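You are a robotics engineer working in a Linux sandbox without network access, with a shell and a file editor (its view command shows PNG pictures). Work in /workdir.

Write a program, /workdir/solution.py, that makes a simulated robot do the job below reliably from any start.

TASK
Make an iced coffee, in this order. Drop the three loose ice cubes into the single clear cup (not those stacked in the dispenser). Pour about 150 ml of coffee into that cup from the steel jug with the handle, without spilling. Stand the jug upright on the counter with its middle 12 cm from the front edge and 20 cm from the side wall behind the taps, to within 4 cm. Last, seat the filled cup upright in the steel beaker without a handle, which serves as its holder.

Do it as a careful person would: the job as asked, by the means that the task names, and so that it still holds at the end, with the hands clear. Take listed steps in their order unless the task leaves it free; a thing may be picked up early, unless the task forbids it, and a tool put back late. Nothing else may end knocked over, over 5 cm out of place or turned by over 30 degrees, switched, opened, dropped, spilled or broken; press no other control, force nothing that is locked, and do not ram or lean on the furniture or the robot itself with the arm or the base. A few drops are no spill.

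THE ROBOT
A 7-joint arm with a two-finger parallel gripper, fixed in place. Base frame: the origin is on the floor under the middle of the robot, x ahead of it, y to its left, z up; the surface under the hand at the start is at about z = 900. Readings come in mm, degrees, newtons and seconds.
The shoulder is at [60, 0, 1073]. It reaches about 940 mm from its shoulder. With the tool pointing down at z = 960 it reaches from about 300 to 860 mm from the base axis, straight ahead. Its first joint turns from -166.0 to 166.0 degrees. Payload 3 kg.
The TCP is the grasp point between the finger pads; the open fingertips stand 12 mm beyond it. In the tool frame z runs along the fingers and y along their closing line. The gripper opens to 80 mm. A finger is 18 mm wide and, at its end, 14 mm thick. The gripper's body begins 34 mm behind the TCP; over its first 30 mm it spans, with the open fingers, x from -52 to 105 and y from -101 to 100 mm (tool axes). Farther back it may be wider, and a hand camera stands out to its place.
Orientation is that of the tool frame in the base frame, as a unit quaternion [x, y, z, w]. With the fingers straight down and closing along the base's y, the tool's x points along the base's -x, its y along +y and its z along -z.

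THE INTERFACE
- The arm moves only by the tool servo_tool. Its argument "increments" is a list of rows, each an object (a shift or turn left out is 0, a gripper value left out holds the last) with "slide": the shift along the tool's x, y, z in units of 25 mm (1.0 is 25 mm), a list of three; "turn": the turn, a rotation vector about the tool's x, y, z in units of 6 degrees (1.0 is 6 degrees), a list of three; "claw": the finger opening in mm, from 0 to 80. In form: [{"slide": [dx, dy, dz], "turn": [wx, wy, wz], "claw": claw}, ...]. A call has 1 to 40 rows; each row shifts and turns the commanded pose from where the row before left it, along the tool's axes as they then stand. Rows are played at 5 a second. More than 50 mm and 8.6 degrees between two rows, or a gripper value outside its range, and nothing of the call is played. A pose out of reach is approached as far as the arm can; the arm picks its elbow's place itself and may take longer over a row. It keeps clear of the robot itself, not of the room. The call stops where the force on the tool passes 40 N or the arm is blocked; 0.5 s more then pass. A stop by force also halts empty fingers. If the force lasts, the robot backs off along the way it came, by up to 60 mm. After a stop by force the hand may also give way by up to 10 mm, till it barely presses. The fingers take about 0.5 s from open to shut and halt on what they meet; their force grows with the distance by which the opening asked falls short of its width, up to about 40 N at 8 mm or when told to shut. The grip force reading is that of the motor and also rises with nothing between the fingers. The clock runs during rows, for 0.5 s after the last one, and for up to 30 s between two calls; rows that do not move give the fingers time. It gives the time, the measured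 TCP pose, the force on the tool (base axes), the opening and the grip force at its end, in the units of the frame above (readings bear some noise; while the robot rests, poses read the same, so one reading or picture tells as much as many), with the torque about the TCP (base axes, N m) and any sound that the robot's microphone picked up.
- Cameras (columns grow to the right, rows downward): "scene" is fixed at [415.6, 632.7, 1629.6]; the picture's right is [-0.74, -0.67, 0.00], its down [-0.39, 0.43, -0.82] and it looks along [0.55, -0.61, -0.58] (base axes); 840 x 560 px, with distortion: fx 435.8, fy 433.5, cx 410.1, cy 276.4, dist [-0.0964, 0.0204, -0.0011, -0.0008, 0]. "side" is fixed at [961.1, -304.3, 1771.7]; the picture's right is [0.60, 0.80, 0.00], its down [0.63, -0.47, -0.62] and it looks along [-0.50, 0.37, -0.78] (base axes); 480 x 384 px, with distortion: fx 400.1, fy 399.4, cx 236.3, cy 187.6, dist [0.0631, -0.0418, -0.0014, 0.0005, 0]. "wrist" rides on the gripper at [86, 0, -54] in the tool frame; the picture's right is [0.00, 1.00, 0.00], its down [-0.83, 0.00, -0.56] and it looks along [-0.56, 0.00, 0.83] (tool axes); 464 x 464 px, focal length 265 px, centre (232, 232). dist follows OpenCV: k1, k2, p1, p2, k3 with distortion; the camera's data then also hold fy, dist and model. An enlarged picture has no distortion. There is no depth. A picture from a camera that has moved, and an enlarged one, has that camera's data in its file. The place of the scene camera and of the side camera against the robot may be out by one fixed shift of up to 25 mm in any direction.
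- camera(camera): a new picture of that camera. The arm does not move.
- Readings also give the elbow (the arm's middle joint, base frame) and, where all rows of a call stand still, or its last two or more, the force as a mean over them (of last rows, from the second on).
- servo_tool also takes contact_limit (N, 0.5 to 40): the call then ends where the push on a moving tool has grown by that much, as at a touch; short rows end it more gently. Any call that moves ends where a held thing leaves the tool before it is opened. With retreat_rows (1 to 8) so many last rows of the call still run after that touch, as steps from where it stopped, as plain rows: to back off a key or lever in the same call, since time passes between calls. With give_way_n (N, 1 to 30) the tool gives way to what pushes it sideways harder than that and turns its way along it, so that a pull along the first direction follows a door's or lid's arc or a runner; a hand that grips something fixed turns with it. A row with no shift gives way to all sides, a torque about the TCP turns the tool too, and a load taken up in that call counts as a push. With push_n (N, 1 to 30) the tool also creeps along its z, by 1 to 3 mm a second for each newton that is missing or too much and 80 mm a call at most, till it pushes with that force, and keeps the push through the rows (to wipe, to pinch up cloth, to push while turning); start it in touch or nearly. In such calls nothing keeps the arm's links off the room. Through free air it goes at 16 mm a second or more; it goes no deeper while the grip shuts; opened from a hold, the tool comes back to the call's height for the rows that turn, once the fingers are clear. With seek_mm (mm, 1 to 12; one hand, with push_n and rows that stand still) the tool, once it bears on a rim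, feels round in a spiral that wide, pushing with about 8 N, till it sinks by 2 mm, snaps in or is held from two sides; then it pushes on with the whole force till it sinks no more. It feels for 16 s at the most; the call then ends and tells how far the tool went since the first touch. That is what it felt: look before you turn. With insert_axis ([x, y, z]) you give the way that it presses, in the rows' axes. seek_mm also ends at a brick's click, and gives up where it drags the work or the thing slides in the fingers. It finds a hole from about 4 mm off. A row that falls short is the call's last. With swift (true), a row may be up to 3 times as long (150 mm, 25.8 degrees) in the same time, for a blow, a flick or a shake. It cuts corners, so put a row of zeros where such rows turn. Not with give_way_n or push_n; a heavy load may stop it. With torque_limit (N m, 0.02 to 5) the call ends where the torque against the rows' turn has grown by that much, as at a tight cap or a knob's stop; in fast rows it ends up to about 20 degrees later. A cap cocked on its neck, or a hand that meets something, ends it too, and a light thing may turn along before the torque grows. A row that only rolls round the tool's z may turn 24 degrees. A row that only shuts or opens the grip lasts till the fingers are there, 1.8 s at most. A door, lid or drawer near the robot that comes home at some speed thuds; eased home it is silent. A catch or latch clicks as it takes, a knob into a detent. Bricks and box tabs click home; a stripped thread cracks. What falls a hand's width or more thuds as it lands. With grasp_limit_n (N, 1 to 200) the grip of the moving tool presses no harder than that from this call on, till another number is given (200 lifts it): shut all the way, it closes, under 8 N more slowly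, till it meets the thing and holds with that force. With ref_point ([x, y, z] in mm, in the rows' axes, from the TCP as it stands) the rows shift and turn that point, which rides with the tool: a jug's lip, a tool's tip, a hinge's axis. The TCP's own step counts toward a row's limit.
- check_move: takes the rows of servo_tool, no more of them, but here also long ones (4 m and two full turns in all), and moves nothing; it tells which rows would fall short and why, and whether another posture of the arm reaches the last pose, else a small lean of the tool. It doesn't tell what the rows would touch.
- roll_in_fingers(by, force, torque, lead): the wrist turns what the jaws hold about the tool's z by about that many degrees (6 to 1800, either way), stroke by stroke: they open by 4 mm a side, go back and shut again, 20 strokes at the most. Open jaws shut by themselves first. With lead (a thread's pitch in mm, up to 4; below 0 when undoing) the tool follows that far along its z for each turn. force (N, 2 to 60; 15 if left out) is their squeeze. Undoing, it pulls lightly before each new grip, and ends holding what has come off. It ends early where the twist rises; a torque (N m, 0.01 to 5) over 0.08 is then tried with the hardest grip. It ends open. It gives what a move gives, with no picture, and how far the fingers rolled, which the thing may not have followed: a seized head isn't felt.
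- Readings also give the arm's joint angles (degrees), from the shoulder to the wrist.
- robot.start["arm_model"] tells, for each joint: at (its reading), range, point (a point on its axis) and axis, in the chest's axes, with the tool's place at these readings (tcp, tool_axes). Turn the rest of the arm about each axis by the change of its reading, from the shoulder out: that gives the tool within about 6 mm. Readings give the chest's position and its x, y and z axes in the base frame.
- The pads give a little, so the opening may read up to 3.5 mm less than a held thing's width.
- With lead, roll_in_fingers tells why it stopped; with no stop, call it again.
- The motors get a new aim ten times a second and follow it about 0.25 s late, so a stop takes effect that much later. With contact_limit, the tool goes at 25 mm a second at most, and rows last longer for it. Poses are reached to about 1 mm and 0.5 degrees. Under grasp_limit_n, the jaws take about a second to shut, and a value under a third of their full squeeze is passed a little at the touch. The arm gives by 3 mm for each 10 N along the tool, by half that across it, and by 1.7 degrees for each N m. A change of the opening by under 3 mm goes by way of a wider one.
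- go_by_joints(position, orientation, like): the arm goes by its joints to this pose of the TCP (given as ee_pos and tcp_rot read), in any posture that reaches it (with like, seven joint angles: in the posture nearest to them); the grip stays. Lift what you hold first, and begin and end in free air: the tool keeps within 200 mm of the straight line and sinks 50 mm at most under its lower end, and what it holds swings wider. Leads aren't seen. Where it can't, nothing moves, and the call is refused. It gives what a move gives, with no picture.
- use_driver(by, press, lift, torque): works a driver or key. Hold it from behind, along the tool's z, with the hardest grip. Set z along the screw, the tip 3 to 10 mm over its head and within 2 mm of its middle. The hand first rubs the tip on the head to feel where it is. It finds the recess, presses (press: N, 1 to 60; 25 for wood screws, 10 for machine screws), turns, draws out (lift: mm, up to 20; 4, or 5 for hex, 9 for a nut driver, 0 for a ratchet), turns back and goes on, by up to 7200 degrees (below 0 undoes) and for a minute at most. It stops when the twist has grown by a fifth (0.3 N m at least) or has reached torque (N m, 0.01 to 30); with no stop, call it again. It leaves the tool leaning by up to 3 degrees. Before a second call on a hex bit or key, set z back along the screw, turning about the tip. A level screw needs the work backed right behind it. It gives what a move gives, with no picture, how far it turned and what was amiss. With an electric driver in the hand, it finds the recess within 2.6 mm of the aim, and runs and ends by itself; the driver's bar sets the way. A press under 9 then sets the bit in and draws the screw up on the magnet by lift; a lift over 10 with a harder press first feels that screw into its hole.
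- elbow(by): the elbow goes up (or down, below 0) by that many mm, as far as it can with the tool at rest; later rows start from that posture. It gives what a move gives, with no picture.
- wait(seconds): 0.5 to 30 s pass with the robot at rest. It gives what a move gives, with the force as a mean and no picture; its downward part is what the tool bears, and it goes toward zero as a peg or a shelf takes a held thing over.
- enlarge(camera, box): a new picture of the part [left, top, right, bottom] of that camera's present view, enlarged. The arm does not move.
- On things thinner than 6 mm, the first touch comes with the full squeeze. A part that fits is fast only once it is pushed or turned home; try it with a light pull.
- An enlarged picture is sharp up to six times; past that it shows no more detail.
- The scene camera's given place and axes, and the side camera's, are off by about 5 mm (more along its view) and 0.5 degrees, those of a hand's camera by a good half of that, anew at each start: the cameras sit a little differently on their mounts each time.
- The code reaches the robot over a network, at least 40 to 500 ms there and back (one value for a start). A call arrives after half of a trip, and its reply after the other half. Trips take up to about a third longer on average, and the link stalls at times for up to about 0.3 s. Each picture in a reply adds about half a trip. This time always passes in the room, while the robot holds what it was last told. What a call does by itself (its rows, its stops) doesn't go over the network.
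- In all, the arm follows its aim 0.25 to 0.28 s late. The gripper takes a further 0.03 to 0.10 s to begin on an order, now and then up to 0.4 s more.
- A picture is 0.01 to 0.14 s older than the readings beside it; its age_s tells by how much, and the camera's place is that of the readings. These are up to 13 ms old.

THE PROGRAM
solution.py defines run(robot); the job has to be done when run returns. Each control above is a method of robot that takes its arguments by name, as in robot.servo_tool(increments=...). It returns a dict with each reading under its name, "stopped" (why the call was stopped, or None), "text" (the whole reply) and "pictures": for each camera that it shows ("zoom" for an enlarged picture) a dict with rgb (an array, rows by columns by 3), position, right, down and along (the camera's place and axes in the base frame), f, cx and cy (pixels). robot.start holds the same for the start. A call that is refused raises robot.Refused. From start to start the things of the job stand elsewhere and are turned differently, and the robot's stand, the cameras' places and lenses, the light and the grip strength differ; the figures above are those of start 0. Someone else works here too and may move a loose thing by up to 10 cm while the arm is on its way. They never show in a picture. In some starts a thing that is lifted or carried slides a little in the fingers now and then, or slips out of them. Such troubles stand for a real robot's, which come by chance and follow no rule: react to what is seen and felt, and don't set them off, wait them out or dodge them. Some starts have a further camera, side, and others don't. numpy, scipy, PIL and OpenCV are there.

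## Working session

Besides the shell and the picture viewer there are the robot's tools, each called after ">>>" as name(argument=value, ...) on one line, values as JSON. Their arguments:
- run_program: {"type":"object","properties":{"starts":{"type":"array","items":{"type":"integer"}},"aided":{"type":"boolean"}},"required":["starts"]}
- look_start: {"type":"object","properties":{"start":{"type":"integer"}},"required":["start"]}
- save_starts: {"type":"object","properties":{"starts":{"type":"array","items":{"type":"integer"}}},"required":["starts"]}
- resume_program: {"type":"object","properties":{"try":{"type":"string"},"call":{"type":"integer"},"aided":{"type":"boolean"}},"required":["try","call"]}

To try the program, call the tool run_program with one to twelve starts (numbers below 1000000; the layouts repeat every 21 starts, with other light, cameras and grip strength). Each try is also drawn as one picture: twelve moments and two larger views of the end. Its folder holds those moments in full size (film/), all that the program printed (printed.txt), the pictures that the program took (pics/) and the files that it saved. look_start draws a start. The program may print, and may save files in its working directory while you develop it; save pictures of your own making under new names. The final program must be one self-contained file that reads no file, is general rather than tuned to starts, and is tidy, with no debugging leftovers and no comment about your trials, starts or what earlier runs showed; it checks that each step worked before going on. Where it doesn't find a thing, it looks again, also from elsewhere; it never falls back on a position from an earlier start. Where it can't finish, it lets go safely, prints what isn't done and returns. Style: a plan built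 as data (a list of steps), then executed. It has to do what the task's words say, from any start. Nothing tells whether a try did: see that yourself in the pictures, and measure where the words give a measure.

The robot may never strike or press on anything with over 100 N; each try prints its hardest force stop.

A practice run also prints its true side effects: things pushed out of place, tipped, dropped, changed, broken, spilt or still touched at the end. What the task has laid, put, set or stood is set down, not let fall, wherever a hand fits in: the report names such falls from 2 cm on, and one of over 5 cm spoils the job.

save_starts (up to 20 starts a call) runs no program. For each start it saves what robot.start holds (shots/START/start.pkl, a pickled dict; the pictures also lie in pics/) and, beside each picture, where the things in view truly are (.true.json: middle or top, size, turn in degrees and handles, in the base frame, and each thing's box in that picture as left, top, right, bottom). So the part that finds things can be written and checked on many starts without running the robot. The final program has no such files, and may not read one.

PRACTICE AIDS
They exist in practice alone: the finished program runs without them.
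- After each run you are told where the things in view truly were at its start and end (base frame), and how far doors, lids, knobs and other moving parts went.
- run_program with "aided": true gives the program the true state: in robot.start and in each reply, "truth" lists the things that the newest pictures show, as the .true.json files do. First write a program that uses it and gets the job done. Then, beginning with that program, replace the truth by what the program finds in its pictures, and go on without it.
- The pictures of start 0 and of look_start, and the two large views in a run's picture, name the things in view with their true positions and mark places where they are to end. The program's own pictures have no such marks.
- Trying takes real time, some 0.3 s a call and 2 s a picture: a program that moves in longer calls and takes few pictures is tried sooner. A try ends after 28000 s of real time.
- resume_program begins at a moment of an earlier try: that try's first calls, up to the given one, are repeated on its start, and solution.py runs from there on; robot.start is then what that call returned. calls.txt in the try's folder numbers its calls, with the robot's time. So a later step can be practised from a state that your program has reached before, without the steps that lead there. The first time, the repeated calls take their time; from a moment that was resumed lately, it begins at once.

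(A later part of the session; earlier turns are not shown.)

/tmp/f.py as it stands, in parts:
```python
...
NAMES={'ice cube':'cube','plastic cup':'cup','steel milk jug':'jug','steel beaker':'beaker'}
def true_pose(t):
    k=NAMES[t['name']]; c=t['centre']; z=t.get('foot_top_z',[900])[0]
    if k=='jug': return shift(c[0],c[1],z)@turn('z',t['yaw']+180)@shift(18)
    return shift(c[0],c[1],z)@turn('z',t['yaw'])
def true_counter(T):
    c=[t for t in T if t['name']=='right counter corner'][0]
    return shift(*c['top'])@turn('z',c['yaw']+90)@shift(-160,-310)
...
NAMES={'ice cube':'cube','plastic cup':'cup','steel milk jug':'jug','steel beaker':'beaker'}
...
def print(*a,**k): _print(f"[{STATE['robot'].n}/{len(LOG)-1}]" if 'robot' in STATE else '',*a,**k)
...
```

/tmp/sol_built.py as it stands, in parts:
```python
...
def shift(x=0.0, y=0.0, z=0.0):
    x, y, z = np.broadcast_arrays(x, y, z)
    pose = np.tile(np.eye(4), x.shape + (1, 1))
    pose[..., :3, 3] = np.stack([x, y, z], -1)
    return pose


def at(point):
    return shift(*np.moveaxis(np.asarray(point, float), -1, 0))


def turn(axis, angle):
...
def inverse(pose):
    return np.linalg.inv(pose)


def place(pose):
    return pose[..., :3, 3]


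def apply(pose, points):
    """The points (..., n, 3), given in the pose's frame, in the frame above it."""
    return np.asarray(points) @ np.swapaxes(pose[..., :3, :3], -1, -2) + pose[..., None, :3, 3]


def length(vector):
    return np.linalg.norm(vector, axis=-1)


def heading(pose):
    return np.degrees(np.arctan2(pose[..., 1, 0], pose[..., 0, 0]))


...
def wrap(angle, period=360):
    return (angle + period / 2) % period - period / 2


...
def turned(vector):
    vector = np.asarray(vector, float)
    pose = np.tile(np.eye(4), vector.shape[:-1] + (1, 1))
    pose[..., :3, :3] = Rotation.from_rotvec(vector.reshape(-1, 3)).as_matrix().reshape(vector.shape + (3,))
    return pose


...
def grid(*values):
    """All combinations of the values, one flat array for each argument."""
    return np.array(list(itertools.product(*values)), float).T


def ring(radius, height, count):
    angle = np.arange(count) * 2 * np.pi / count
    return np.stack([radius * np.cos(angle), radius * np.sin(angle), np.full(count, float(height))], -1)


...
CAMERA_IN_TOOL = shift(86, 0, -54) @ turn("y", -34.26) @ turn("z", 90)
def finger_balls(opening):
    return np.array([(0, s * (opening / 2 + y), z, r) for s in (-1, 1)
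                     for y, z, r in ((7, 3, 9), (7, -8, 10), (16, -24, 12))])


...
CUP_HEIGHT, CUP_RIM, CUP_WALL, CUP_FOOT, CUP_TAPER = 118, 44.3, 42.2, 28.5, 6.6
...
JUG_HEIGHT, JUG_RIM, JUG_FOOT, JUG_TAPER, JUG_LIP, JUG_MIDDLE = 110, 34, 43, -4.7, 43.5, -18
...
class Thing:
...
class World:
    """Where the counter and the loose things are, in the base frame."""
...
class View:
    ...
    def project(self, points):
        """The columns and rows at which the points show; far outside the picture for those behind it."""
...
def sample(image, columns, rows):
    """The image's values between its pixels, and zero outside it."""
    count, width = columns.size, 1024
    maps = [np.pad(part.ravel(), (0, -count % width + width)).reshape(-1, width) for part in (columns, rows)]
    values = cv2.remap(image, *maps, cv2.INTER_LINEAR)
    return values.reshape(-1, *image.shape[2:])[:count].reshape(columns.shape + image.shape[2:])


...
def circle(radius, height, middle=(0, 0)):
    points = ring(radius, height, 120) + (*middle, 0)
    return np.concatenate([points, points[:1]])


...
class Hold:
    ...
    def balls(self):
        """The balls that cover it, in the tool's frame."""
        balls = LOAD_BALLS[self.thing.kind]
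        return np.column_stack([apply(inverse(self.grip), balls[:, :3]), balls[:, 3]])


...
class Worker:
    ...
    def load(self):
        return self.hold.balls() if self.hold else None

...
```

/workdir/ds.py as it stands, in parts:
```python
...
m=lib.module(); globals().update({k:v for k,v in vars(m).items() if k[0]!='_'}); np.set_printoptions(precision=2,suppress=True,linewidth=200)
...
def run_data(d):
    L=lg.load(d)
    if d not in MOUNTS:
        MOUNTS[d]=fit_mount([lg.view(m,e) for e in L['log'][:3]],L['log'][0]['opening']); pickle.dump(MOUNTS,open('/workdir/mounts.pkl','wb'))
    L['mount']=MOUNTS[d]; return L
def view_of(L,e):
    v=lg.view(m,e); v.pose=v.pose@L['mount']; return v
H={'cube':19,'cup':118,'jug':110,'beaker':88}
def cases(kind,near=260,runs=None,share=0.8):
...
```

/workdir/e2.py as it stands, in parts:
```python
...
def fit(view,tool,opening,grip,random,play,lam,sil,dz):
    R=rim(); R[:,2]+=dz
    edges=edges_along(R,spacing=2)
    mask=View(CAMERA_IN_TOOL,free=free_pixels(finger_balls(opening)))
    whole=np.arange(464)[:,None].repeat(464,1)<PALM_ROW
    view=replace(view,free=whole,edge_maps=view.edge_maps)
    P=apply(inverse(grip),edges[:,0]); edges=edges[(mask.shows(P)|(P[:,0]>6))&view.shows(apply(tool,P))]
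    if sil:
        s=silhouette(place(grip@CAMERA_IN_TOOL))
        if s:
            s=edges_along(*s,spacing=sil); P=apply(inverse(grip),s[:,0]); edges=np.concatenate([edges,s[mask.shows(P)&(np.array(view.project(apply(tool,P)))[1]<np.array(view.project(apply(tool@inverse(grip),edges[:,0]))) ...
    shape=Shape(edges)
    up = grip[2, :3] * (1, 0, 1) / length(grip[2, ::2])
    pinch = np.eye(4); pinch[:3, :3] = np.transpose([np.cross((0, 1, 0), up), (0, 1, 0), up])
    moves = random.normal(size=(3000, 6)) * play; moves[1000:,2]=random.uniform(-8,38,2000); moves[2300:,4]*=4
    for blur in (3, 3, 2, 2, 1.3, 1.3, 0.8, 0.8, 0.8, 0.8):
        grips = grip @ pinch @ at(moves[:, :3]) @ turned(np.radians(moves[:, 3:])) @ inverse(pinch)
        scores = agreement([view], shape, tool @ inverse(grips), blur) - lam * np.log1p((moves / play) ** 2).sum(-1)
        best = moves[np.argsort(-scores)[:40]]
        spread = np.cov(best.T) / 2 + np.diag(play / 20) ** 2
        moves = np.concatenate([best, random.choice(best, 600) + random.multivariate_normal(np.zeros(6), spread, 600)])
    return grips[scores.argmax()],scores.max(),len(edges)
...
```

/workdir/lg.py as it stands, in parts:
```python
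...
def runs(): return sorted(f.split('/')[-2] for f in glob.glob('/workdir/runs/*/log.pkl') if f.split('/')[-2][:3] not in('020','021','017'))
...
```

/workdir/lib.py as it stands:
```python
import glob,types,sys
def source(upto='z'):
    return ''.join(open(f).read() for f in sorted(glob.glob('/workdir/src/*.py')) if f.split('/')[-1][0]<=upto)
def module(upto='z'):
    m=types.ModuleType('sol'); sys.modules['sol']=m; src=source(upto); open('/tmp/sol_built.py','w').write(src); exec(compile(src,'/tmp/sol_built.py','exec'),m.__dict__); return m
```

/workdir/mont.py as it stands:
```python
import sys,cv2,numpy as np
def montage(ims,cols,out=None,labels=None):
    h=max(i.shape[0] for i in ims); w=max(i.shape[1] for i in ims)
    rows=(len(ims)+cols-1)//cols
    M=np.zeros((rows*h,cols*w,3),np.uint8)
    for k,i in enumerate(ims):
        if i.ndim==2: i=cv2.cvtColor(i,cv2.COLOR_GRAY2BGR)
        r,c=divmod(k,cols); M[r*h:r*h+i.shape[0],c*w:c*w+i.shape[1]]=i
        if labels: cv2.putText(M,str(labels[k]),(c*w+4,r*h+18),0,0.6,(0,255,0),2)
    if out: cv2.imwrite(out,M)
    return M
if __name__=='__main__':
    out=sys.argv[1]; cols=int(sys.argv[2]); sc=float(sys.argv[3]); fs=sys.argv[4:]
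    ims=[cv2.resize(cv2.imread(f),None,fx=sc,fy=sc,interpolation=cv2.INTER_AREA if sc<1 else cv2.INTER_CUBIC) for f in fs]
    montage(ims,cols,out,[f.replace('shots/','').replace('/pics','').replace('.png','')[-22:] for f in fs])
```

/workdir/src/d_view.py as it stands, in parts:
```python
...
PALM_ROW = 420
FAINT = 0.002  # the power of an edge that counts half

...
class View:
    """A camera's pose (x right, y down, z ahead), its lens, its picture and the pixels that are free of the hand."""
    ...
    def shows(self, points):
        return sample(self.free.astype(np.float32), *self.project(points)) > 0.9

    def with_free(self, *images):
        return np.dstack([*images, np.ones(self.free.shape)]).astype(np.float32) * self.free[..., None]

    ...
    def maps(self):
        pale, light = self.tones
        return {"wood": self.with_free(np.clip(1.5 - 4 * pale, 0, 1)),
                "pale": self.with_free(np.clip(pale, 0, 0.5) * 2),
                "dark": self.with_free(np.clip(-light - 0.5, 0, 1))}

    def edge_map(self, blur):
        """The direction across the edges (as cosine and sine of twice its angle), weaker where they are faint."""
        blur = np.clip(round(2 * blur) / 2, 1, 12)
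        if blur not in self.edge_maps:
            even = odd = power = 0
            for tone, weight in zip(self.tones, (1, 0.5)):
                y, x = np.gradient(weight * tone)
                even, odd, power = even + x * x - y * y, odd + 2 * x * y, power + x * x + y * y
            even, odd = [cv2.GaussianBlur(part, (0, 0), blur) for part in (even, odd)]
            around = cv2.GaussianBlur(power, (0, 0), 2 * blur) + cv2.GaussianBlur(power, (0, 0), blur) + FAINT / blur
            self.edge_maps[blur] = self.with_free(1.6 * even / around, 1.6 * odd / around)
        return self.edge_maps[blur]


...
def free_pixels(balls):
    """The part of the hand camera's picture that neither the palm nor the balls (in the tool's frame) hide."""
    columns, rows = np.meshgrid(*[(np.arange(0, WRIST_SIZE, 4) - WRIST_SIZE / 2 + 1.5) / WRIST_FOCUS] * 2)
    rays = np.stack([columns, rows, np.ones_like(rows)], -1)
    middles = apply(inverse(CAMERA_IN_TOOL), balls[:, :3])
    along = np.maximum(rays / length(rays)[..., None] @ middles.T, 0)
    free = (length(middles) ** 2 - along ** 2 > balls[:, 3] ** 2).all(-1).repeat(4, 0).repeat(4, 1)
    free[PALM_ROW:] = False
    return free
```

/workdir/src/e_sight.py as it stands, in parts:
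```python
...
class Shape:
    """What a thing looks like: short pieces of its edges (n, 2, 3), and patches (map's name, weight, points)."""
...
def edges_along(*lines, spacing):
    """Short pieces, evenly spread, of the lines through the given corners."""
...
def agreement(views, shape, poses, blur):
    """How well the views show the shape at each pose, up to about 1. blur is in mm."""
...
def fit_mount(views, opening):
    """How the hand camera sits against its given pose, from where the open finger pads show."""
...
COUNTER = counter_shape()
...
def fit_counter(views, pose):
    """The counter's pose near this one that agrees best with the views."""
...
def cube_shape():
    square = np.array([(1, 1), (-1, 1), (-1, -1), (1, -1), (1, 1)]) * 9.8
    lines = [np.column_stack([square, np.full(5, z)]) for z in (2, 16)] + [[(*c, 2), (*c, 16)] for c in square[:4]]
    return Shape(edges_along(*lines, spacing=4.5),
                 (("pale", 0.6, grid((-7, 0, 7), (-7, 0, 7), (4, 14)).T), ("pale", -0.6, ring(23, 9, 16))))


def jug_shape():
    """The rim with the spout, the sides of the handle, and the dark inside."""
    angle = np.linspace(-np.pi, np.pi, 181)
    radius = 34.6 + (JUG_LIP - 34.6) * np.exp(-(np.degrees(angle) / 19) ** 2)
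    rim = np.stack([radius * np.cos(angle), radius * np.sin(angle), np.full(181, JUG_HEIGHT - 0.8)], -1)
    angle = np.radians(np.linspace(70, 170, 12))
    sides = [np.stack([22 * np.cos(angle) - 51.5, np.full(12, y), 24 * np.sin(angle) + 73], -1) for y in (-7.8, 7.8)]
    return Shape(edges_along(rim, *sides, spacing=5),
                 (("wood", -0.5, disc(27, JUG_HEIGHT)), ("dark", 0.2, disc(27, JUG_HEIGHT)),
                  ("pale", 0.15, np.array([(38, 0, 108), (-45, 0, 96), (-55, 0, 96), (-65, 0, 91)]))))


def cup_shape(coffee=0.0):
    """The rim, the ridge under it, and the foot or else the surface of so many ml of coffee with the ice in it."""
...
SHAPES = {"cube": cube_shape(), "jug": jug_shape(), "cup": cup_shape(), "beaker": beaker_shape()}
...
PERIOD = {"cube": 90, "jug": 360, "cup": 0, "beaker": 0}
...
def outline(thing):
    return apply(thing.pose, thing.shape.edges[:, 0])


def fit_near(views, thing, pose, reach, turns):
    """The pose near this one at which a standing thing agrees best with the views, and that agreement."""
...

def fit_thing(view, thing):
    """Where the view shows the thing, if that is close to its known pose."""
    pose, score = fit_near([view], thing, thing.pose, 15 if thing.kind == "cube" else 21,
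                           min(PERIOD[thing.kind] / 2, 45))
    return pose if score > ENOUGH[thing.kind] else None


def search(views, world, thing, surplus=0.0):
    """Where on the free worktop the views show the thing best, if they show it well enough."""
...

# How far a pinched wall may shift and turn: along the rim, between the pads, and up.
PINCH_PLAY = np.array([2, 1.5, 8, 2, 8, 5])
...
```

```bash
cd /workdir; sed -i 's/    shape=Shape(edges)/    if len(edges)<5: return grip,0,0\n    shape=Shape(edges)/' e2.py; export OMP_NUM_THREADS=1; python3 e2.py "(2,2,6,2,3,5),.04,0,-.7" "(2,2,6,2,3,5),.04,5,-.7" > /tmp/o1 & python3 e2.py "(2,2,6,2,3,5),.06,0,-.7" "(2,2,6,2,3,5),.025,4,-.7"; wait; cat /tmp/o1
```

```text
(2,2,6,2,3,5),.06,0,-.7 
  |slide|,tilt,lip,score 50/90/100%: [1.  2.7 3.9] [ 1.   4.1 12.6] [ 2.4  3.9 11. ] [0.8 0.8 0.9] min score 0.53 
  swivelled [3.  6.6 7. ] [11.1 12.7 15.7] [ 5.   9.1 11.1] [0.7 0.8 0.8]
  worst [('5_start1:37', [-1.4, 12.6, 10.3, 0.5, 60.0]), ('5_start2:32', [-1.2, 10.4, 8.7, 0.7, 59.0]), ('5_start9:28', [-3.9, 5.4, 11.0, 0.5, 33.0]), ('6_start1:63', [-3.3, 4.4, 3.9, 0.8, 50.0])]
(2,2,6,2,3,5),.025,4,-.7 
  |slide|,tilt,lip,score 50/90/100%: [0.8 2.6 5.8] [ 0.7  4.8 21.9] [ 2.   4.8 14.5] [0.6 0.7 0.8] min score 0.42 
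  swivelled [1.3 3.7 4.2] [ 1.1 17.8 19.6] [ 2.9 11.7 14.1] [0.6 0.6 0.8]
  worst [('6_start1:43', [-4.6, 20.0, 6.0, 0.4, 104.0]), ('6_start9:51', [-1.3, 21.9, 14.5, 0.5, 103.0]), ('6_start1:47', [-5.8, 13.7, 5.4, 0.5, 106.0]), ('6_start1:41', [-5.7, 13.3, 4.6, 0.4, 104.0])]
(2,2,6,2,3,5),.04,0,-.7 
  |slide|,tilt,lip,score 50/90/100%: [1.1 3.1 5.3] [ 1.1  4.2 12.6] [ 2.4  4.2 10.5] [0.8 0.8 0.9] min score 0.59 
  swivelled [2.8 6.4 6.7] [10.7 12.6 15.5] [ 4.7  9.2 11.1] [0.7 0.8 0.8]
  worst [('5_start1:37', [-5.3, 12.6, 5.6, 0.6, 60.0]), ('5_start2:32', [-1.3, 10.2, 8.2, 0.7, 59.0]), ('5_start9:28', [-4.1, 5.0, 10.5, 0.6, 33.0]), ('6_start1:62', [-3.8, 4.2, 1.6, 0.8, 50.0])]
(2,2,6,2,3,5),.04,5,-.7 
  |slide|,tilt,lip,score 50/90/100%: [0.9 2.3 8. ] [ 0.6  3.  21.9] [ 1.9  3.9 10.5] [0.6 0.7 0.7] min score 0.36 
  swivelled [1.1 3.4 4.2] [ 1.5 14.8 20.3] [ 2.9 10.2 13.3] [0.5 0.6 0.8]
  worst [('6_start1:43', [-8.0, 21.9, 5.8, 0.4, 93.0]), ('5_start2:32', [-2.5, 14.4, 10.5, 0.6, 97.0]), ('6_start1:62', [-2.5, 3.3, 1.3, 0.6, 95.0]), ('5_start5:30', [1.2, 4.2, 3.9, 0.7, 95.0])]
```

```bash
cd /workdir; head -5 runs/025_start1/printed.txt runs/025_start7/printed.txt; python3 - <<'E'
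from ds import *
for d in lg.runs():
    if d[:3]=='026': print(d,[(m[1],m[2]) for m in lg.load(d)['moves'] if m[0]=='heard'])
for d in ('025_start1','025_start7','025_start9','019_start14'):
    L=lg.load(d); print(d,[(m[1],round(m[7])) for m in L['moves'] if m[0]=='move' and 14<m[1]<33],[(e['n'],e['who'][1]) for e in L['log'] if 14<e['n']<33])
# brightness of cubes and of pale pixels elsewhere on wood
C=[];G=[]
for tag,v,p in cases('cube',290,share=.9):
    pale,light=v.tones; c,r=v.project(apply(p,grid((-6,0,6),(-6,0,6),(6,12)).T)); C.append((np.median(sample(pale,c,r)),np.median(sample(light,c,r)),np.median(sample(v.rgb.min(-1).astype('f4'),c,r))))
C=np.array(C); print(len(C),np.percentile(C,[1,10,50,90,97,99],axis=0))
E
```

```text
==> runs/025_start1/printed.txt <==
done: find the things
done: drop ice cube 1 into the cup
done: drop ice cube 2 into the cup
done: drop ice cube 3 into the cup
poured 157 ml

==> runs/025_start7/printed.txt <==
done: find the things
done: drop ice cube 1 into the cup
done: drop ice cube 2 into the cup
done: drop ice cube 3 into the cup
poured 156 ml
026_start0 [(32, 'thud')]
026_start1 [(32, 'thud')]
026_start5 []
026_start9 [(32, 'thud')]
025_start1 [(16, 42), (18, 42), (19, 42), (22, 22), (23, 22), (25, 22), (27, 22), (30, 30), (31, 30)] [(17, 'take'), (20, 'take'), (24, 'inspect'), (26, 'drop_cube'), (28, 'drop_cube'), (32, 'inspect')]
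025_start7 [(16, 42), (18, 42), (19, 42), (22, 21), (23, 21), (25, 21), (27, 21), (30, 30), (31, 30)] [(17, 'take'), (20, 'take'), (24, 'inspect'), (26, 'drop_cube'), (28, 'drop_cube'), (32, 'inspect')]
025_start9 [(16, 42), (18, 42), (19, 42), (22, 21), (23, 21), (25, 21), (27, 21), (30, 30), (31, 30)] [(17, 'take'), (20, 'take'), (24, 'inspect'), (26, 'drop_cube'), (28, 'drop_cube'), (32, 'inspect')]
019_start14 [(16, 42), (18, 42), (19, 42), (21, 18), (22, 18), (24, 18), (26, 18), (28, 30), (29, 30), (32, 42)] [(17, 'take'), (23, 'inspect'), (25, 'drop_cube'), (30, 'inspect')]
191 [[  0.51   0.08  73.15]
 [  0.6    0.2   89.38]
 [  0.73   0.27 110.02]
 [  0.93   0.4  142.86]
 [  0.99   0.58 179.31]
 [  1.     0.83 244.11]]
```

```bash
cd /workdir; python3 - <<'E'
e=open('src/e_sight.py').read()
a=e.index('# How far a pinched wall may shift')
e=e[:a]+'''# How far a pinched wall shifts and turns as a rule: along the rim, between the pads, and up.
PINCH_PLAY = np.array([2, 2, 6, 2, 3, 5])


def fit_grip(view, tool, opening, hold, random):
    """The grip in which the view shows a vessel that is held by its wall, if it shows it at all."""
    grip, edges = hold.grip, hold.thing.shape.edges
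    view = replace(view, free=free_pixels(np.zeros((0, 4))), edge_maps={})
    points = apply(inverse(grip), edges[:, 0])
    clear = (points[:, 0] > 6) | View(CAMERA_IN_TOOL, free=free_pixels(finger_balls(opening))).shows(points)
    shape = Shape(edges[clear & view.shows(apply(tool, points)) & (edges[:, 0, 0] > -CUP_RIM - 2)])
    if len(shape.edges) < 8:
        return None
    up = grip[2, :3] * (1, 0, 1) / length(grip[2, ::2])
    pinch = np.eye(4)
    pinch[:3, :3] = np.transpose([np.cross((0, 1, 0), up), (0, 1, 0), up])
    moves = random.normal(size=(3000, 6)) * PINCH_PLAY
    moves[1000:, 2] = random.uniform(-8, 38, 2000)
    moves[2300:, 4] *= 5
    for blur in (3, 3, 2, 2, 1.3, 1.3, 0.8, 0.8, 0.8, 0.8):
        grips = grip @ pinch @ at(moves[:, :3]) @ turned(np.radians(moves[:, 3:])) @ inverse(pinch)
        scores = (agreement([view], shape, tool @ inverse(grips), blur)
                  - 0.04 * np.log1p((moves / PINCH_PLAY) ** 2).sum(-1))
        best = moves[np.argsort(-scores)[:40]]
        spread = np.cov(best.T) / 2 + np.diag(PINCH_PLAY / 20) ** 2
        moves = np.concatenate([best, random.choice(best, 600) + random.multivariate_normal(np.zeros(6), spread, 600)])
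    return grips[scores.argmax()] if scores.max() > 0.3 else None
'''
e=e.replace("np.full(181, JUG_HEIGHT - 0.8)","np.full(181, JUG_HEIGHT - 1.3)").replace("Shape(edges_along(rim, *sides, spacing=5),","Shape(edges_along(rim, *sides, spacing=3.5),")
e=e.replace('''def fit_thing(view, thing):
    """Where the view shows the thing, if that is close to its known pose."""
    pose, score = fit_near([view], thing, thing.pose, 15 if thing.kind == "cube" else 21,
                           min(PERIOD[thing.kind] / 2, 45))
''','''def fit_thing(view, thing, reach):
    """Where the view shows the thing, if that is within reach of its known pose."""
    pose, score = fit_near([view], thing, thing.pose, reach, min(PERIOD[thing.kind] / 2, 3 * reach))
''')
open('src/e_sight.py','w').write(e)
d=open('src/d_view.py').read()
d=d.replace('''        pale, light = self.tones
        return {"wood": self.with_free(np.clip(1.5 - 4 * pale, 0, 1)),
                "pale": self.with_free(np.clip(pale, 0, 0.5) * 2),
''','''        pale, light = self.tones
        glare = np.clip(3 * cv2.GaussianBlur(np.clip(6 * light - 3, 0, 1), (0, 0), 3), 0, 1)
        return {"wood": self.with_free(np.clip(1.5 - 4 * pale, 0, 1)),
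                "pale": self.with_free(np.clip(pale, 0, 0.5) * 2) * (1 - glare[..., None]),
''')
open('src/d_view.py','w').write(d)
E
cat > b4.py <<'E'
from ds import *
import sys,time
rng=np.random.default_rng(0)
def cases2(kind,near,share):
    for d in lg.runs():
        L=run_data(d)
        for i,e in enumerate(L['log']):
            T=[t for t in e['truth'] if NAMES[t['name']]==kind]
            for t in T:
                if t['foot_top_z'][0]<901.5 and t['tilt']<3 and e['held']!=kind:
                    p=true_pose(t); top=p@shift(z=H[kind])
                    if length(place(top)-place(e['pose']))<near:
                        v=view_of(L,e); ml=e.get('poured',150*(any('seat' in w or 'stand' in w for w in e['who'])))
                        th=Thing(kind,cup_shape(ml) if kind=='cup' else SHAPES[kind],p)
                        if v.shows(outline(th)).mean()>=share: yield (d[1:3]+'_'+d[9:],i,e['who'][0]),v,th,[true_pose(x) for x in T]
reach=float(sys.argv[1])
for kind in sys.argv[2:]:
    R=[];N=[];tags=[];t0=time.time()
    for tag,v,th,T in cases2(kind,290,.3):
        p=th.pose; tu=min(PERIOD[kind]/2,3*reach)
        q,s=fit_near([v],th,shift(*rng.uniform(-3,3,2))@p@turn('z',rng.uniform(-6,6)),reach,tu)
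        R.append((length(place(q)-place(p)),abs(wrap(heading(q)-heading(p),PERIOD[kind] or 360))*(PERIOD[kind]>0),s)); tags.append(tag)
        for _ in range(3):
            g=p@turn('z',rng.uniform(0,360))@shift(rng.uniform(35,100)); g[:3,:3]=p[:3,:3]; th.pose=g
            if v.shows(outline(th)).mean()>.3 and min(length(place(g)-place(x)) for x in T)>34:
                q,s=fit_near([v],th,g,reach,tu); N.append((s,tag))
    R=np.array(R); print(kind,len(R),'err',np.percentile(R[:,0],[50,90,99,100]),'yaw',np.percentile(R[:,1],[50,90,99,100]),'score',np.percentile(R[:,2],[0,1,3,10,50]),'neg',np.percentile([n[0] for n in N],[50,90,97,99,100]),'t',round((time.time()-t0)/len(R)/3,2))
    print('  worst',[(tags[k],R[k].round(2).tolist()) for k in set(np.argsort(-R[:,0]-R[:,1]/4)[:3])|set(np.argsort(R[:,2])[:3])]); print('  neg',[(round(float(a),2),b) for a,b in sorted(N)[-3:]])
E
export OMP_NUM_THREADS=1; python3 b4.py 6 cube jug > /tmp/o1 & python3 b4.py 6 cup beaker; wait; cat /tmp/o1
```

```text
cup 309 err [1.68 3.04 3.62 3.94] yaw [0. 0. 0. 0.] score [0.29 0.47 0.55 0.6  0.75] neg [0.07 0.15 0.2  0.25 0.41] t 0.02
  worst [(('25_7', 29, 'look_at'), [0.11, 0.0, 0.44]), (('26_1', 61, 'expect'), [3.86, 0.0, 0.81]), (('19_17', 31, 'look_at'), [2.52, 0.0, 0.39]), (('19_17', 32, 'look_at'), [3.36, 0.0, 0.29]), (('26_9', 18, 'expect'), [3.94, 0.0, 0.69]), (('26_0', 25, 'look_at'), [3.76, 0.0, 0.69])]
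  neg [(0.34, ('25_1', 46, 'expect')), (0.35, ('25_12', 32, 'look_at')), (0.41, ('26_0', 43, 'look_at'))]
beaker 129 err [ 1.52  3.51  7.53 13.37] yaw [0. 0. 0. 0.] score [0.14 0.19 0.43 0.75 0.86] neg [-0.24  0.01  0.11  0.29  0.65] t 0.02
  worst [(('25_12', 35, 'measure_hold'), [7.11, 0.0, 0.73]), (('25_2', 43, 'measure_hold'), [5.86, 0.0, 0.14]), (('26_9', 41, 'set_down_at'), [13.37, 0.0, 0.2]), (('19_17', 25, 'look_at'), [7.7, 0.0, 0.26]), (('25_5', 39, 'measure_hold'), [0.83, 0.0, 0.19])]
  neg [(0.32, ('19_1', 16, 'look_at')), (0.39, ('25_5', 38, 'look_at')), (0.65, ('25_7', 43, 'look_at'))]
cube 216 err [ 1.43  3.29  9.72 16.69] yaw [ 2.62 10.95 31.48 39.21] score [0.28 0.34 0.44 0.72 0.89] neg [0.15 0.44 0.61 0.73 1.02] t 0.03
  worst [(('25_5', 6, 'look_at'), [13.36, 14.5, 0.28]), (('19_17', 6, 'look_at'), [8.0, 7.17, 0.33]), (('26_5', 7, 'look_at'), [9.74, 37.88, 0.28]), (('25_5', 18, 'look_at'), [8.64, 39.21, 0.39]), (('26_5', 14, 'expect'), [16.69, 31.64, 0.36])]
  neg [(0.79, ('26_9', 13, 'look_at')), (0.81, ('26_1', 21, 'expect')), (1.02, ('25_1', 7, 'expect'))]
jug 127 err [1.43 2.72 6.35 7.96] yaw [ 0.47  1.49 11.45 12.95] score [0.69 0.71 0.79 0.87 1.05] neg [0.01 0.32 0.42 0.45 0.84] t 0.02
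  worst [(('26_5', 29, 'expect'), [6.84, 12.95, 0.79]), (('25_9', 26, 'expect'), [2.76, 4.51, 0.74]), (('25_5', 19, 'expect'), [7.96, 6.32, 0.7]), (('25_9', 36, 'expect'), [4.96, 7.52, 0.69])]
  neg [(0.46, ('25_9', 26, 'expect')), (0.54, ('26_5', 29, 'expect')), (0.84, ('19_0', 23, 'expect'))]
```

```bash
cd /workdir; cat > b5.py <<'E'
import sys; sys.argv=['',6]
exec(open('b4.py').read())
import mont
R=[];N=[]
for tag,v,th,T in cases2('cube',290,.3):
    p=th.pose; q,s=fit_near([v],th,shift(*rng.uniform(-3,3,2))@p@turn('z',rng.uniform(-6,6)),6,18); 
    def crop(q,p,s):
        c,r=v.project(place(q)[None]+(0,0,9)); im=v.rgb[...,::-1].copy(); im=cv2.resize(im,None,fx=2,fy=2)
        for P,col in ((q,(0,0,255)),(p,(0,255,0))):
            if P is not None:
                for x,y in zip(*v.project(apply(P,th.shape.edges[:,0]))): cv2.circle(im,(int(2*x),int(2*y)),0,col,-1)
        im=cv2.getRectSubPix(im,(200,200),(float(2*c[0]),float(2*r[0]))); cv2.putText(im,f'{s:.2f} {tag[0]}:{tag[1]}',(3,14),0,.45,(255,255,255),1); return im
    R.append((s-length(place(q)-place(p))/15,crop(q,p,s)))
    for _ in range(3):
        g=p@turn('z',rng.uniform(0,360))@shift(rng.uniform(35,100)); th.pose=g
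        if v.shows(outline(th)).mean()>.3 and min(length(place(g)-place(x)) for x in T)>34:
            q,s=fit_near([v],th,g,6,18)
            if s>.4: N.append((-s,crop(q,None,s)))
mont.montage([x[1] for x in sorted(R,key=lambda x:x[0])[:16]+sorted(N,key=lambda x:x[0])[:32:2]],8,'v/s.png')
E
python3 b5.py
```

```text
(no output)
```

View /workdir/v/s.png

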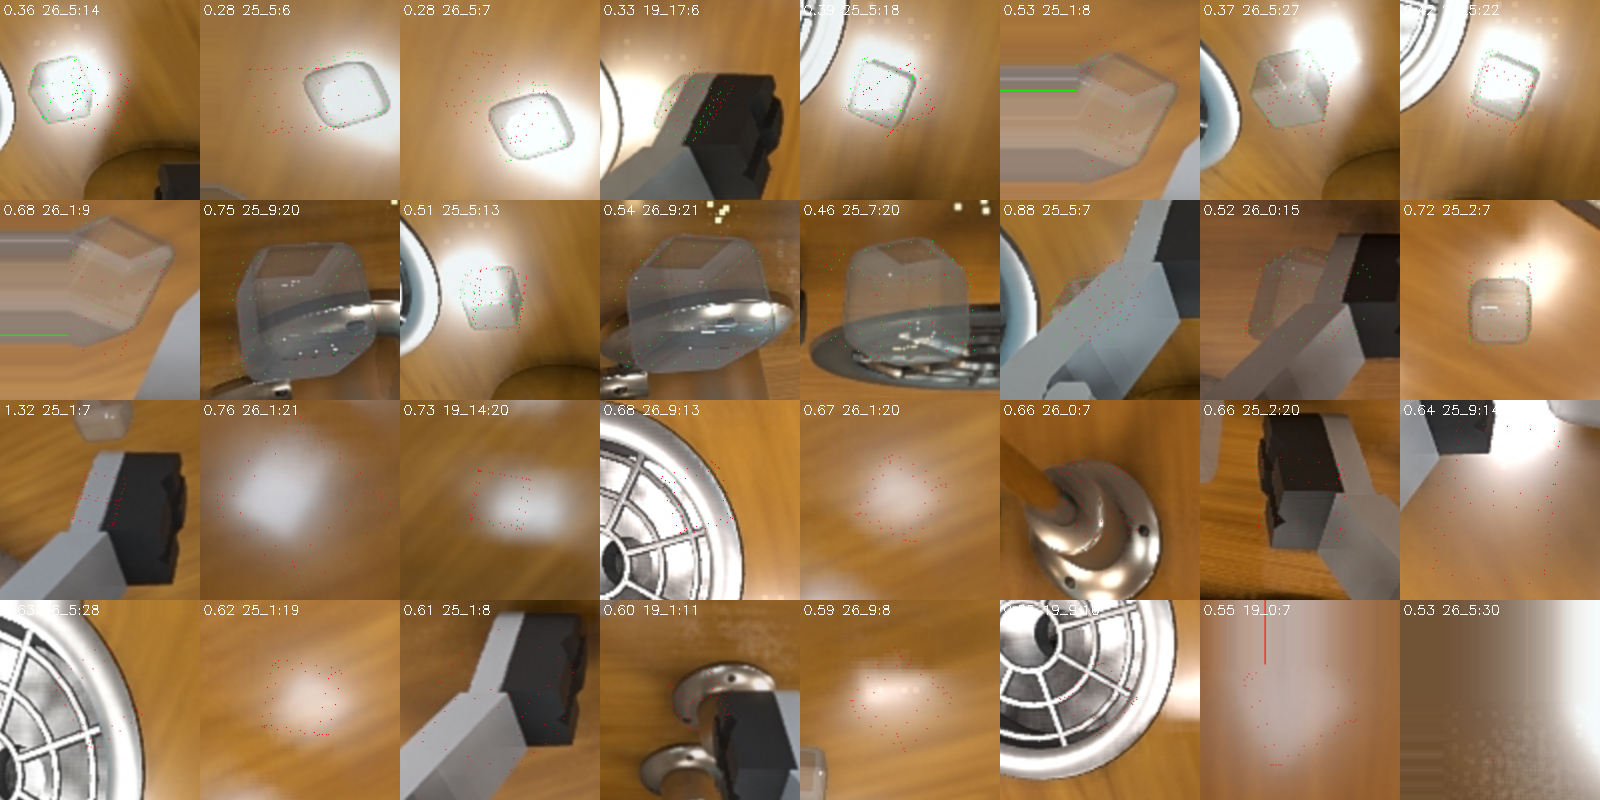

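```bash
cd /workdir; python3 - <<'E'
d=open('src/d_view.py').read()
d=d.replace('''        glare = np.clip(3 * cv2.GaussianBlur(np.clip(6 * light - 3, 0, 1), (0, 0), 3), 0, 1)
''','').replace(" * (1 - glare[..., None])","")
d=d.replace("y, x = np.gradient(weight * tone)","y, x = np.gradient(weight * (tone - HP * cv2.GaussianBlur(tone, (0, 0), HS)))")
d=d.replace("FAINT = 0.002","HP, HS = 1, 3\nFAINT = 0.002")
d=d.replace("along ** 2 > balls[:, 3] ** 2","along ** 2 > (balls[:, 3] + 1.5) ** 2")
open('src/d_view.py','w').write(d)
E
cat > b6.py <<'E'
import sys; A=sys.argv[1:]; sys.argv=['',6]
exec(open('b4.py').read())
kind=A[0]; C=list(cases2(kind,290,.5))
for tag,v,th,T in C:
    v.free=cv2.erode(v.free.astype('u1'),np.ones((9,9)))>0; v.tones
for cfg in A[1:]:
    m.HP,m.HS,m.FAINT,w1,w2=eval(cfg); rng=np.random.default_rng(0); R=[];N=[]
    for tag,v,th0,T in C:
        v=replace(v,edge_maps={}); th=replace(th0)
        if kind=='cube': th.shape=Shape(th.shape.edges,(('pale',w1,th.shape.patches[0][2]),('pale',-w2,th.shape.patches[1][2])))
        p=th.pose; tu=min(PERIOD[kind]/2,27); q,s=fit_near([v],th,shift(*rng.uniform(-3,3,2))@p@turn('z',rng.uniform(-6,6)),9,tu); R.append((length(place(q)-place(p)),abs(wrap(heading(q)-heading(p),PERIOD[kind] or 360))*(PERIOD[kind]>0),s))
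        for _ in range(2):
            g=p@turn('z',rng.uniform(0,360))@shift(rng.uniform(35,100)); th.pose=g
            if v.shows(outline(th)).mean()>.5 and min(length(place(g)-place(x)) for x in T)>34: N.append(fit_near([v],th,g,9,tu)[1])
    R=np.array(R); print(cfg,'err',np.percentile(R[:,0],[50,90,97,100]),'yaw',np.percentile(R[:,1],[90,97,100]),'score',np.percentile(R[:,2],[0,1,3,10,50]),'neg',np.percentile(N,[50,90,97,99,100]),flush=True)
E
export OMP_NUM_THREADS=1; python3 b6.py cube 0,3,.002,.6,.6 1,3,.002,.6,.6 1,3,.0005,.3,.3 1,2,.0003,.3,.3 > /tmp/o1 & python3 b6.py cube 0,3,.002,.3,.3 1,3,.001,.3,.2 1,2,.0005,.2,.15 1,1.5,.0002,.2,.2; wait; cat /tmp/o1
```

```text
0,3,.002,.3,.3 err [ 1.38  2.9   6.19 14.39] yaw [10.29 24.72 35.21] score [0.27 0.29 0.36 0.51 0.65] neg [0.11 0.31 0.38 0.44 0.77]
1,3,.001,.3,.2 err [ 1.38  2.77  5.93 12.7 ] yaw [ 9.19 16.84 28.29] score [0.29 0.36 0.44 0.53 0.66] neg [0.14 0.3  0.37 0.42 0.76]
1,2,.0005,.2,.15 err [ 1.39  2.71  5.28 13.52] yaw [ 8.11 19.56 27.67] score [0.26 0.32 0.38 0.44 0.57] neg [0.09 0.24 0.31 0.36 0.68]
1,1.5,.0002,.2,.2 err [ 1.4   3.15  5.7  13.52] yaw [ 8.33 22.06 30.42] score [0.23 0.3  0.36 0.42 0.55] neg [0.08 0.21 0.27 0.34 0.66]
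0,3,.002,.6,.6 err [ 1.41  3.41  6.87 14.62] yaw [10.14 19.24 36.71] score [0.29 0.35 0.43 0.67 0.88] neg [0.16 0.44 0.57 0.64 0.98]
1,3,.002,.6,.6 err [ 1.42  3.18  8.31 13.73] yaw [10.22 19.25 28.12] score [0.21 0.27 0.39 0.63 0.84] neg [0.14 0.37 0.44 0.53 0.92]
1,3,.0005,.3,.3 err [ 1.38  2.9   7.35 12.59] yaw [ 8.83 15.65 26.87] score [0.23 0.31 0.39 0.52 0.66] neg [0.1  0.25 0.31 0.36 0.72]
1,2,.0003,.3,.3 err [ 1.41  3.08  7.35 10.96] yaw [ 8.83 19.38 28.12] score [0.24 0.31 0.39 0.5  0.64] neg [0.09 0.24 0.31 0.37 0.73]
```

```bash
cd /workdir; python3 - <<'E'
d=open('src/d_view.py').read()
d=d.replace("HP, HS = 1, 3\nFAINT = 0.002","HP, HS = 1, 3\nFAINT = 0.001"); open('src/d_view.py','w').write(d)
e=open('src/e_sight.py').read()
e=e.replace('(("pale", 0.6, grid((-7, 0, 7), (-7, 0, 7), (4, 14)).T), ("pale", -0.6, ring(23, 9, 16)))','(("pale", 0.3, grid((-7, 0, 7), (-7, 0, 7), (4, 14)).T), ("pale", -0.25, ring(23, 9, 16)))')
open('src/e_sight.py','w').write(e)
E
cat > c2.py <<'E'
from ds import *
import sys,time
_f=m.fit_near; S=[]
def f(*a):
    r=_f(*a); S.append(r); return r
m.fit_near=f
for d in [d for d in lg.runs() if d[:3]>=sys.argv[2]][int(sys.argv[1])::2]:
    L=run_data(d); E=L['log'][:6] if d[:3]<'026' else L['log'][1:7]; V=[lg.view(m,e) for e in E]; mt=fit_mount(V,80)
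    for v in V: v.pose=v.pose@mt
    t=true_counter(L['start']['truth']); t0=time.time()
    p=fit_counter(V,t@shift(10,-10)@turn('z',2)); e=inverse(t@shift(200,300))@p@shift(200,300)
    out=[d,'mount',(place(CAMERA_IN_TOOL@mt)-place(CAMERA_IN_TOOL@L['mount'])).round(1),'counter',place(e)[:2].round(1),heading(e).round(2),agreement(V,COUNTER,p[None],2).round(2)]
    W=World(p); T=[x for e in E for x in e['truth']]
    for kind in ('beaker','jug','cup','cube','cube','cube','cube'):
        th=Thing(kind,SHAPES[kind]); S.clear(); search(V,W,th); S.sort(key=lambda x:-x[1]); q,s=S[0]; tp=np.array([true_pose(x) for x in T if NAMES[x['name']]==kind])
        out.append(f"{kind[:3]} {s:.2f}:{length(place(tp)-place(q)).min():.0f}"+(f"({S[1][1]:.2f})" if kind!='cube' else '')); th.pose=q; W.things.append(th)
    print(*out,flush=True)
E
export OMP_NUM_THREADS=1; (python3 c2.py 0 019;  python3 b6.py cup 0,3,.002,0,0 1,3,.001,0,0) > /tmp/o1 & python3 c2.py 1 019; python3 b6.py jug 0,3,.002,0,0 1,3,.001,0,0;python3 b6.py beaker 0,3,.002,0,0 1,3,.001,0,0; wait; cat /tmp/o1
```

```text
019_start1 mount [ 0.4  0.  -0.1] counter [ 2.7 -1.3] 0.2 [1.53] bea 0.80:2(0.10) jug 0.79:2(0.33) cup 0.68:3(0.16) cub 0.82:3 cub 0.69:2 cub 0.55:3 cub 0.30:358
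019_start14 mount [ 0.1  0.  -0.1] counter [2.2 0.6] 0.2 [1.5] bea 0.71:2(0.11) jug 0.79:1(0.27) cup 0.55:3(0.16) cub 0.63:2 cub 0.53:2 cub 0.43:2 cub 0.30:367
019_start9 mount [-0.2  0.1  0.1] counter [0.4 2.4] 0.05 [1.55] bea 0.73:2(0.20) jug 0.78:2(0.32) cup 0.66:2(0.18) cub 0.66:2 cub 0.57:2 cub 0.52:3 cub 0.32:296
025_start12 mount [0.1 0.1 0. ] counter [-0.3  0.1] -0.21 [1.48] bea 0.75:2(0.15) jug 0.77:2(0.36) cup 0.70:4(0.14) cub 0.56:2 cub 0.52:1 cub 0.42:2 cub 0.31:442
025_start5 mount [ 0.1  0.  -0.1] counter [-0.3 -0.8] 0.2 [1.57] bea 0.78:3(0.08) jug 0.83:1(0.35) cup 0.70:2(0.17) cub 0.67:0 cub 0.60:1 cub 0.48:2 cub 0.30:374
025_start9 mount [-0.2  0.1  0.1] counter [0.8 2.3] 0.12 [1.54] bea 0.74:2(0.20) jug 0.76:1(0.31) cup 0.66:2(0.18) cub 0.66:2 cub 0.57:2 cub 0.53:2 cub 0.32:342
026_start1 mount [ 0.5  0.  -0.2] counter [ 3.2 -1.3] 0.2 [1.53] bea 0.80:2(0.09) jug 0.81:1(0.29) cup 0.69:3(0.16) cub 0.81:3 cub 0.67:3 cub 0.56:3 cub 0.28:358
026_start9 mount [-0.2  0.1  0.1] counter [0.1 2. ] 0.01 [1.56] bea 0.78:2(0.21) jug 0.77:2(0.31) cup 0.66:2(0.19) cub 0.69:1 cub 0.57:2 cub 0.53:3 cub 0.35:317
0,3,.002,0,0 err [1.39 2.38 3.24 7.19] yaw [ 1.54  5.75 12.76] score [0.73 0.81 0.83 0.89 1.09] neg [0.12 0.33 0.41 0.46 0.73]
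1,3,.001,0,0 err [ 1.41  2.37  3.18 10.9 ] yaw [ 1.2   4.56 12.76] score [0.73 0.78 0.8  0.86 1.04] neg [0.1  0.31 0.39 0.45 0.72]
0,3,.002,0,0 err [ 1.65  2.72  4.39 16.05] yaw [0. 0. 0.] score [0.21 0.26 0.45 0.77 0.87] neg [-0.21  0.    0.15  0.19  0.27]
1,3,.001,0,0 err [ 1.67  3.34  7.22 16.17] yaw [0. 0. 0.] score [0.18 0.26 0.41 0.73 0.82] neg [-0.21  0.02  0.12  0.17  0.27]
019_start0 mount [ 0.1  0.  -0.1] counter [3.6 0.3] 0.28 [1.53] bea 0.85:2(0.09) jug 0.85:2(0.20) cup 0.66:2(0.23) cub 0.50:3 cub 0.45:1 cub 0.39:2 cub 0.31:711
019_start12 mount [0.1 0.1 0. ] counter [-0.4  0.3] -0.29 [1.48] bea 0.75:2(0.15) jug 0.76:2(0.37) cup 0.70:4(0.14) cub 0.57:2 cub 0.51:1 cub 0.43:2 cub 0.32:442
019_start17 mount [-0.1  0.   0. ] counter [-2.3  3.7] -0.4 [1.46] bea 0.77:1(0.20) jug 0.75:2(0.28) cup 0.70:1(0.13) cub 0.56:3 cub 0.54:5 cub 0.53:4 cub 0.25:316
025_start1 mount [ 0.4  0.  -0.1] counter [ 2.7 -1.3] 0.2 [1.54] bea 0.82:2(0.10) jug 0.79:1(0.31) cup 0.68:3(0.16) cub 0.79:2 cub 0.66:3 cub 0.57:3 cub 0.31:358
025_start2 mount [-0.1  0.  -0. ] counter [ 0.3 -1.2] -0.18 [1.5] bea 0.69:4(0.17) jug 0.77:1(0.35) cup 0.68:2(0.17) cub 0.64:1 cub 0.61:1 cub 0.49:2 cub 0.31:241
025_start7 mount [-0.1  0.   0.1] counter [-0.2  3.3] 0.13 [1.55] bea 0.80:1(0.17) jug 0.69:2(0.31) cup 0.64:0(0.18) cub 0.69:2 cub 0.67:3 cub 0.52:2 cub 0.46:5
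026_start0 mount [ 0.1  0.  -0.1] counter [4.1 0.6] 0.28 [1.53] bea 0.85:2(0.09) jug 0.86:2(0.20) cup 0.66:3(0.24) cub 0.50:3 cub 0.46:1 cub 0.39:1 cub 0.31:724
026_start5 mount [ 0.1  0.  -0.1] counter [-0.3 -0.6] 0.2 [1.57] bea 0.79:3(0.08) jug 0.82:1(0.34) cup 0.70:1(0.17) cub 0.67:0 cub 0.60:1 cub 0.49:2 cub 0.33:374
0,3,.002,0,0 err [1.69 2.93 3.3  4.09] yaw [0. 0. 0.] score [0.29 0.46 0.57 0.61 0.76] neg [0.07 0.15 0.2  0.24 0.37]
1,3,.001,0,0 err [1.7  3.   3.44 4.09] yaw [0. 0. 0.] score [0.31 0.46 0.56 0.61 0.75] neg [0.06 0.14 0.19 0.25 0.38]
```

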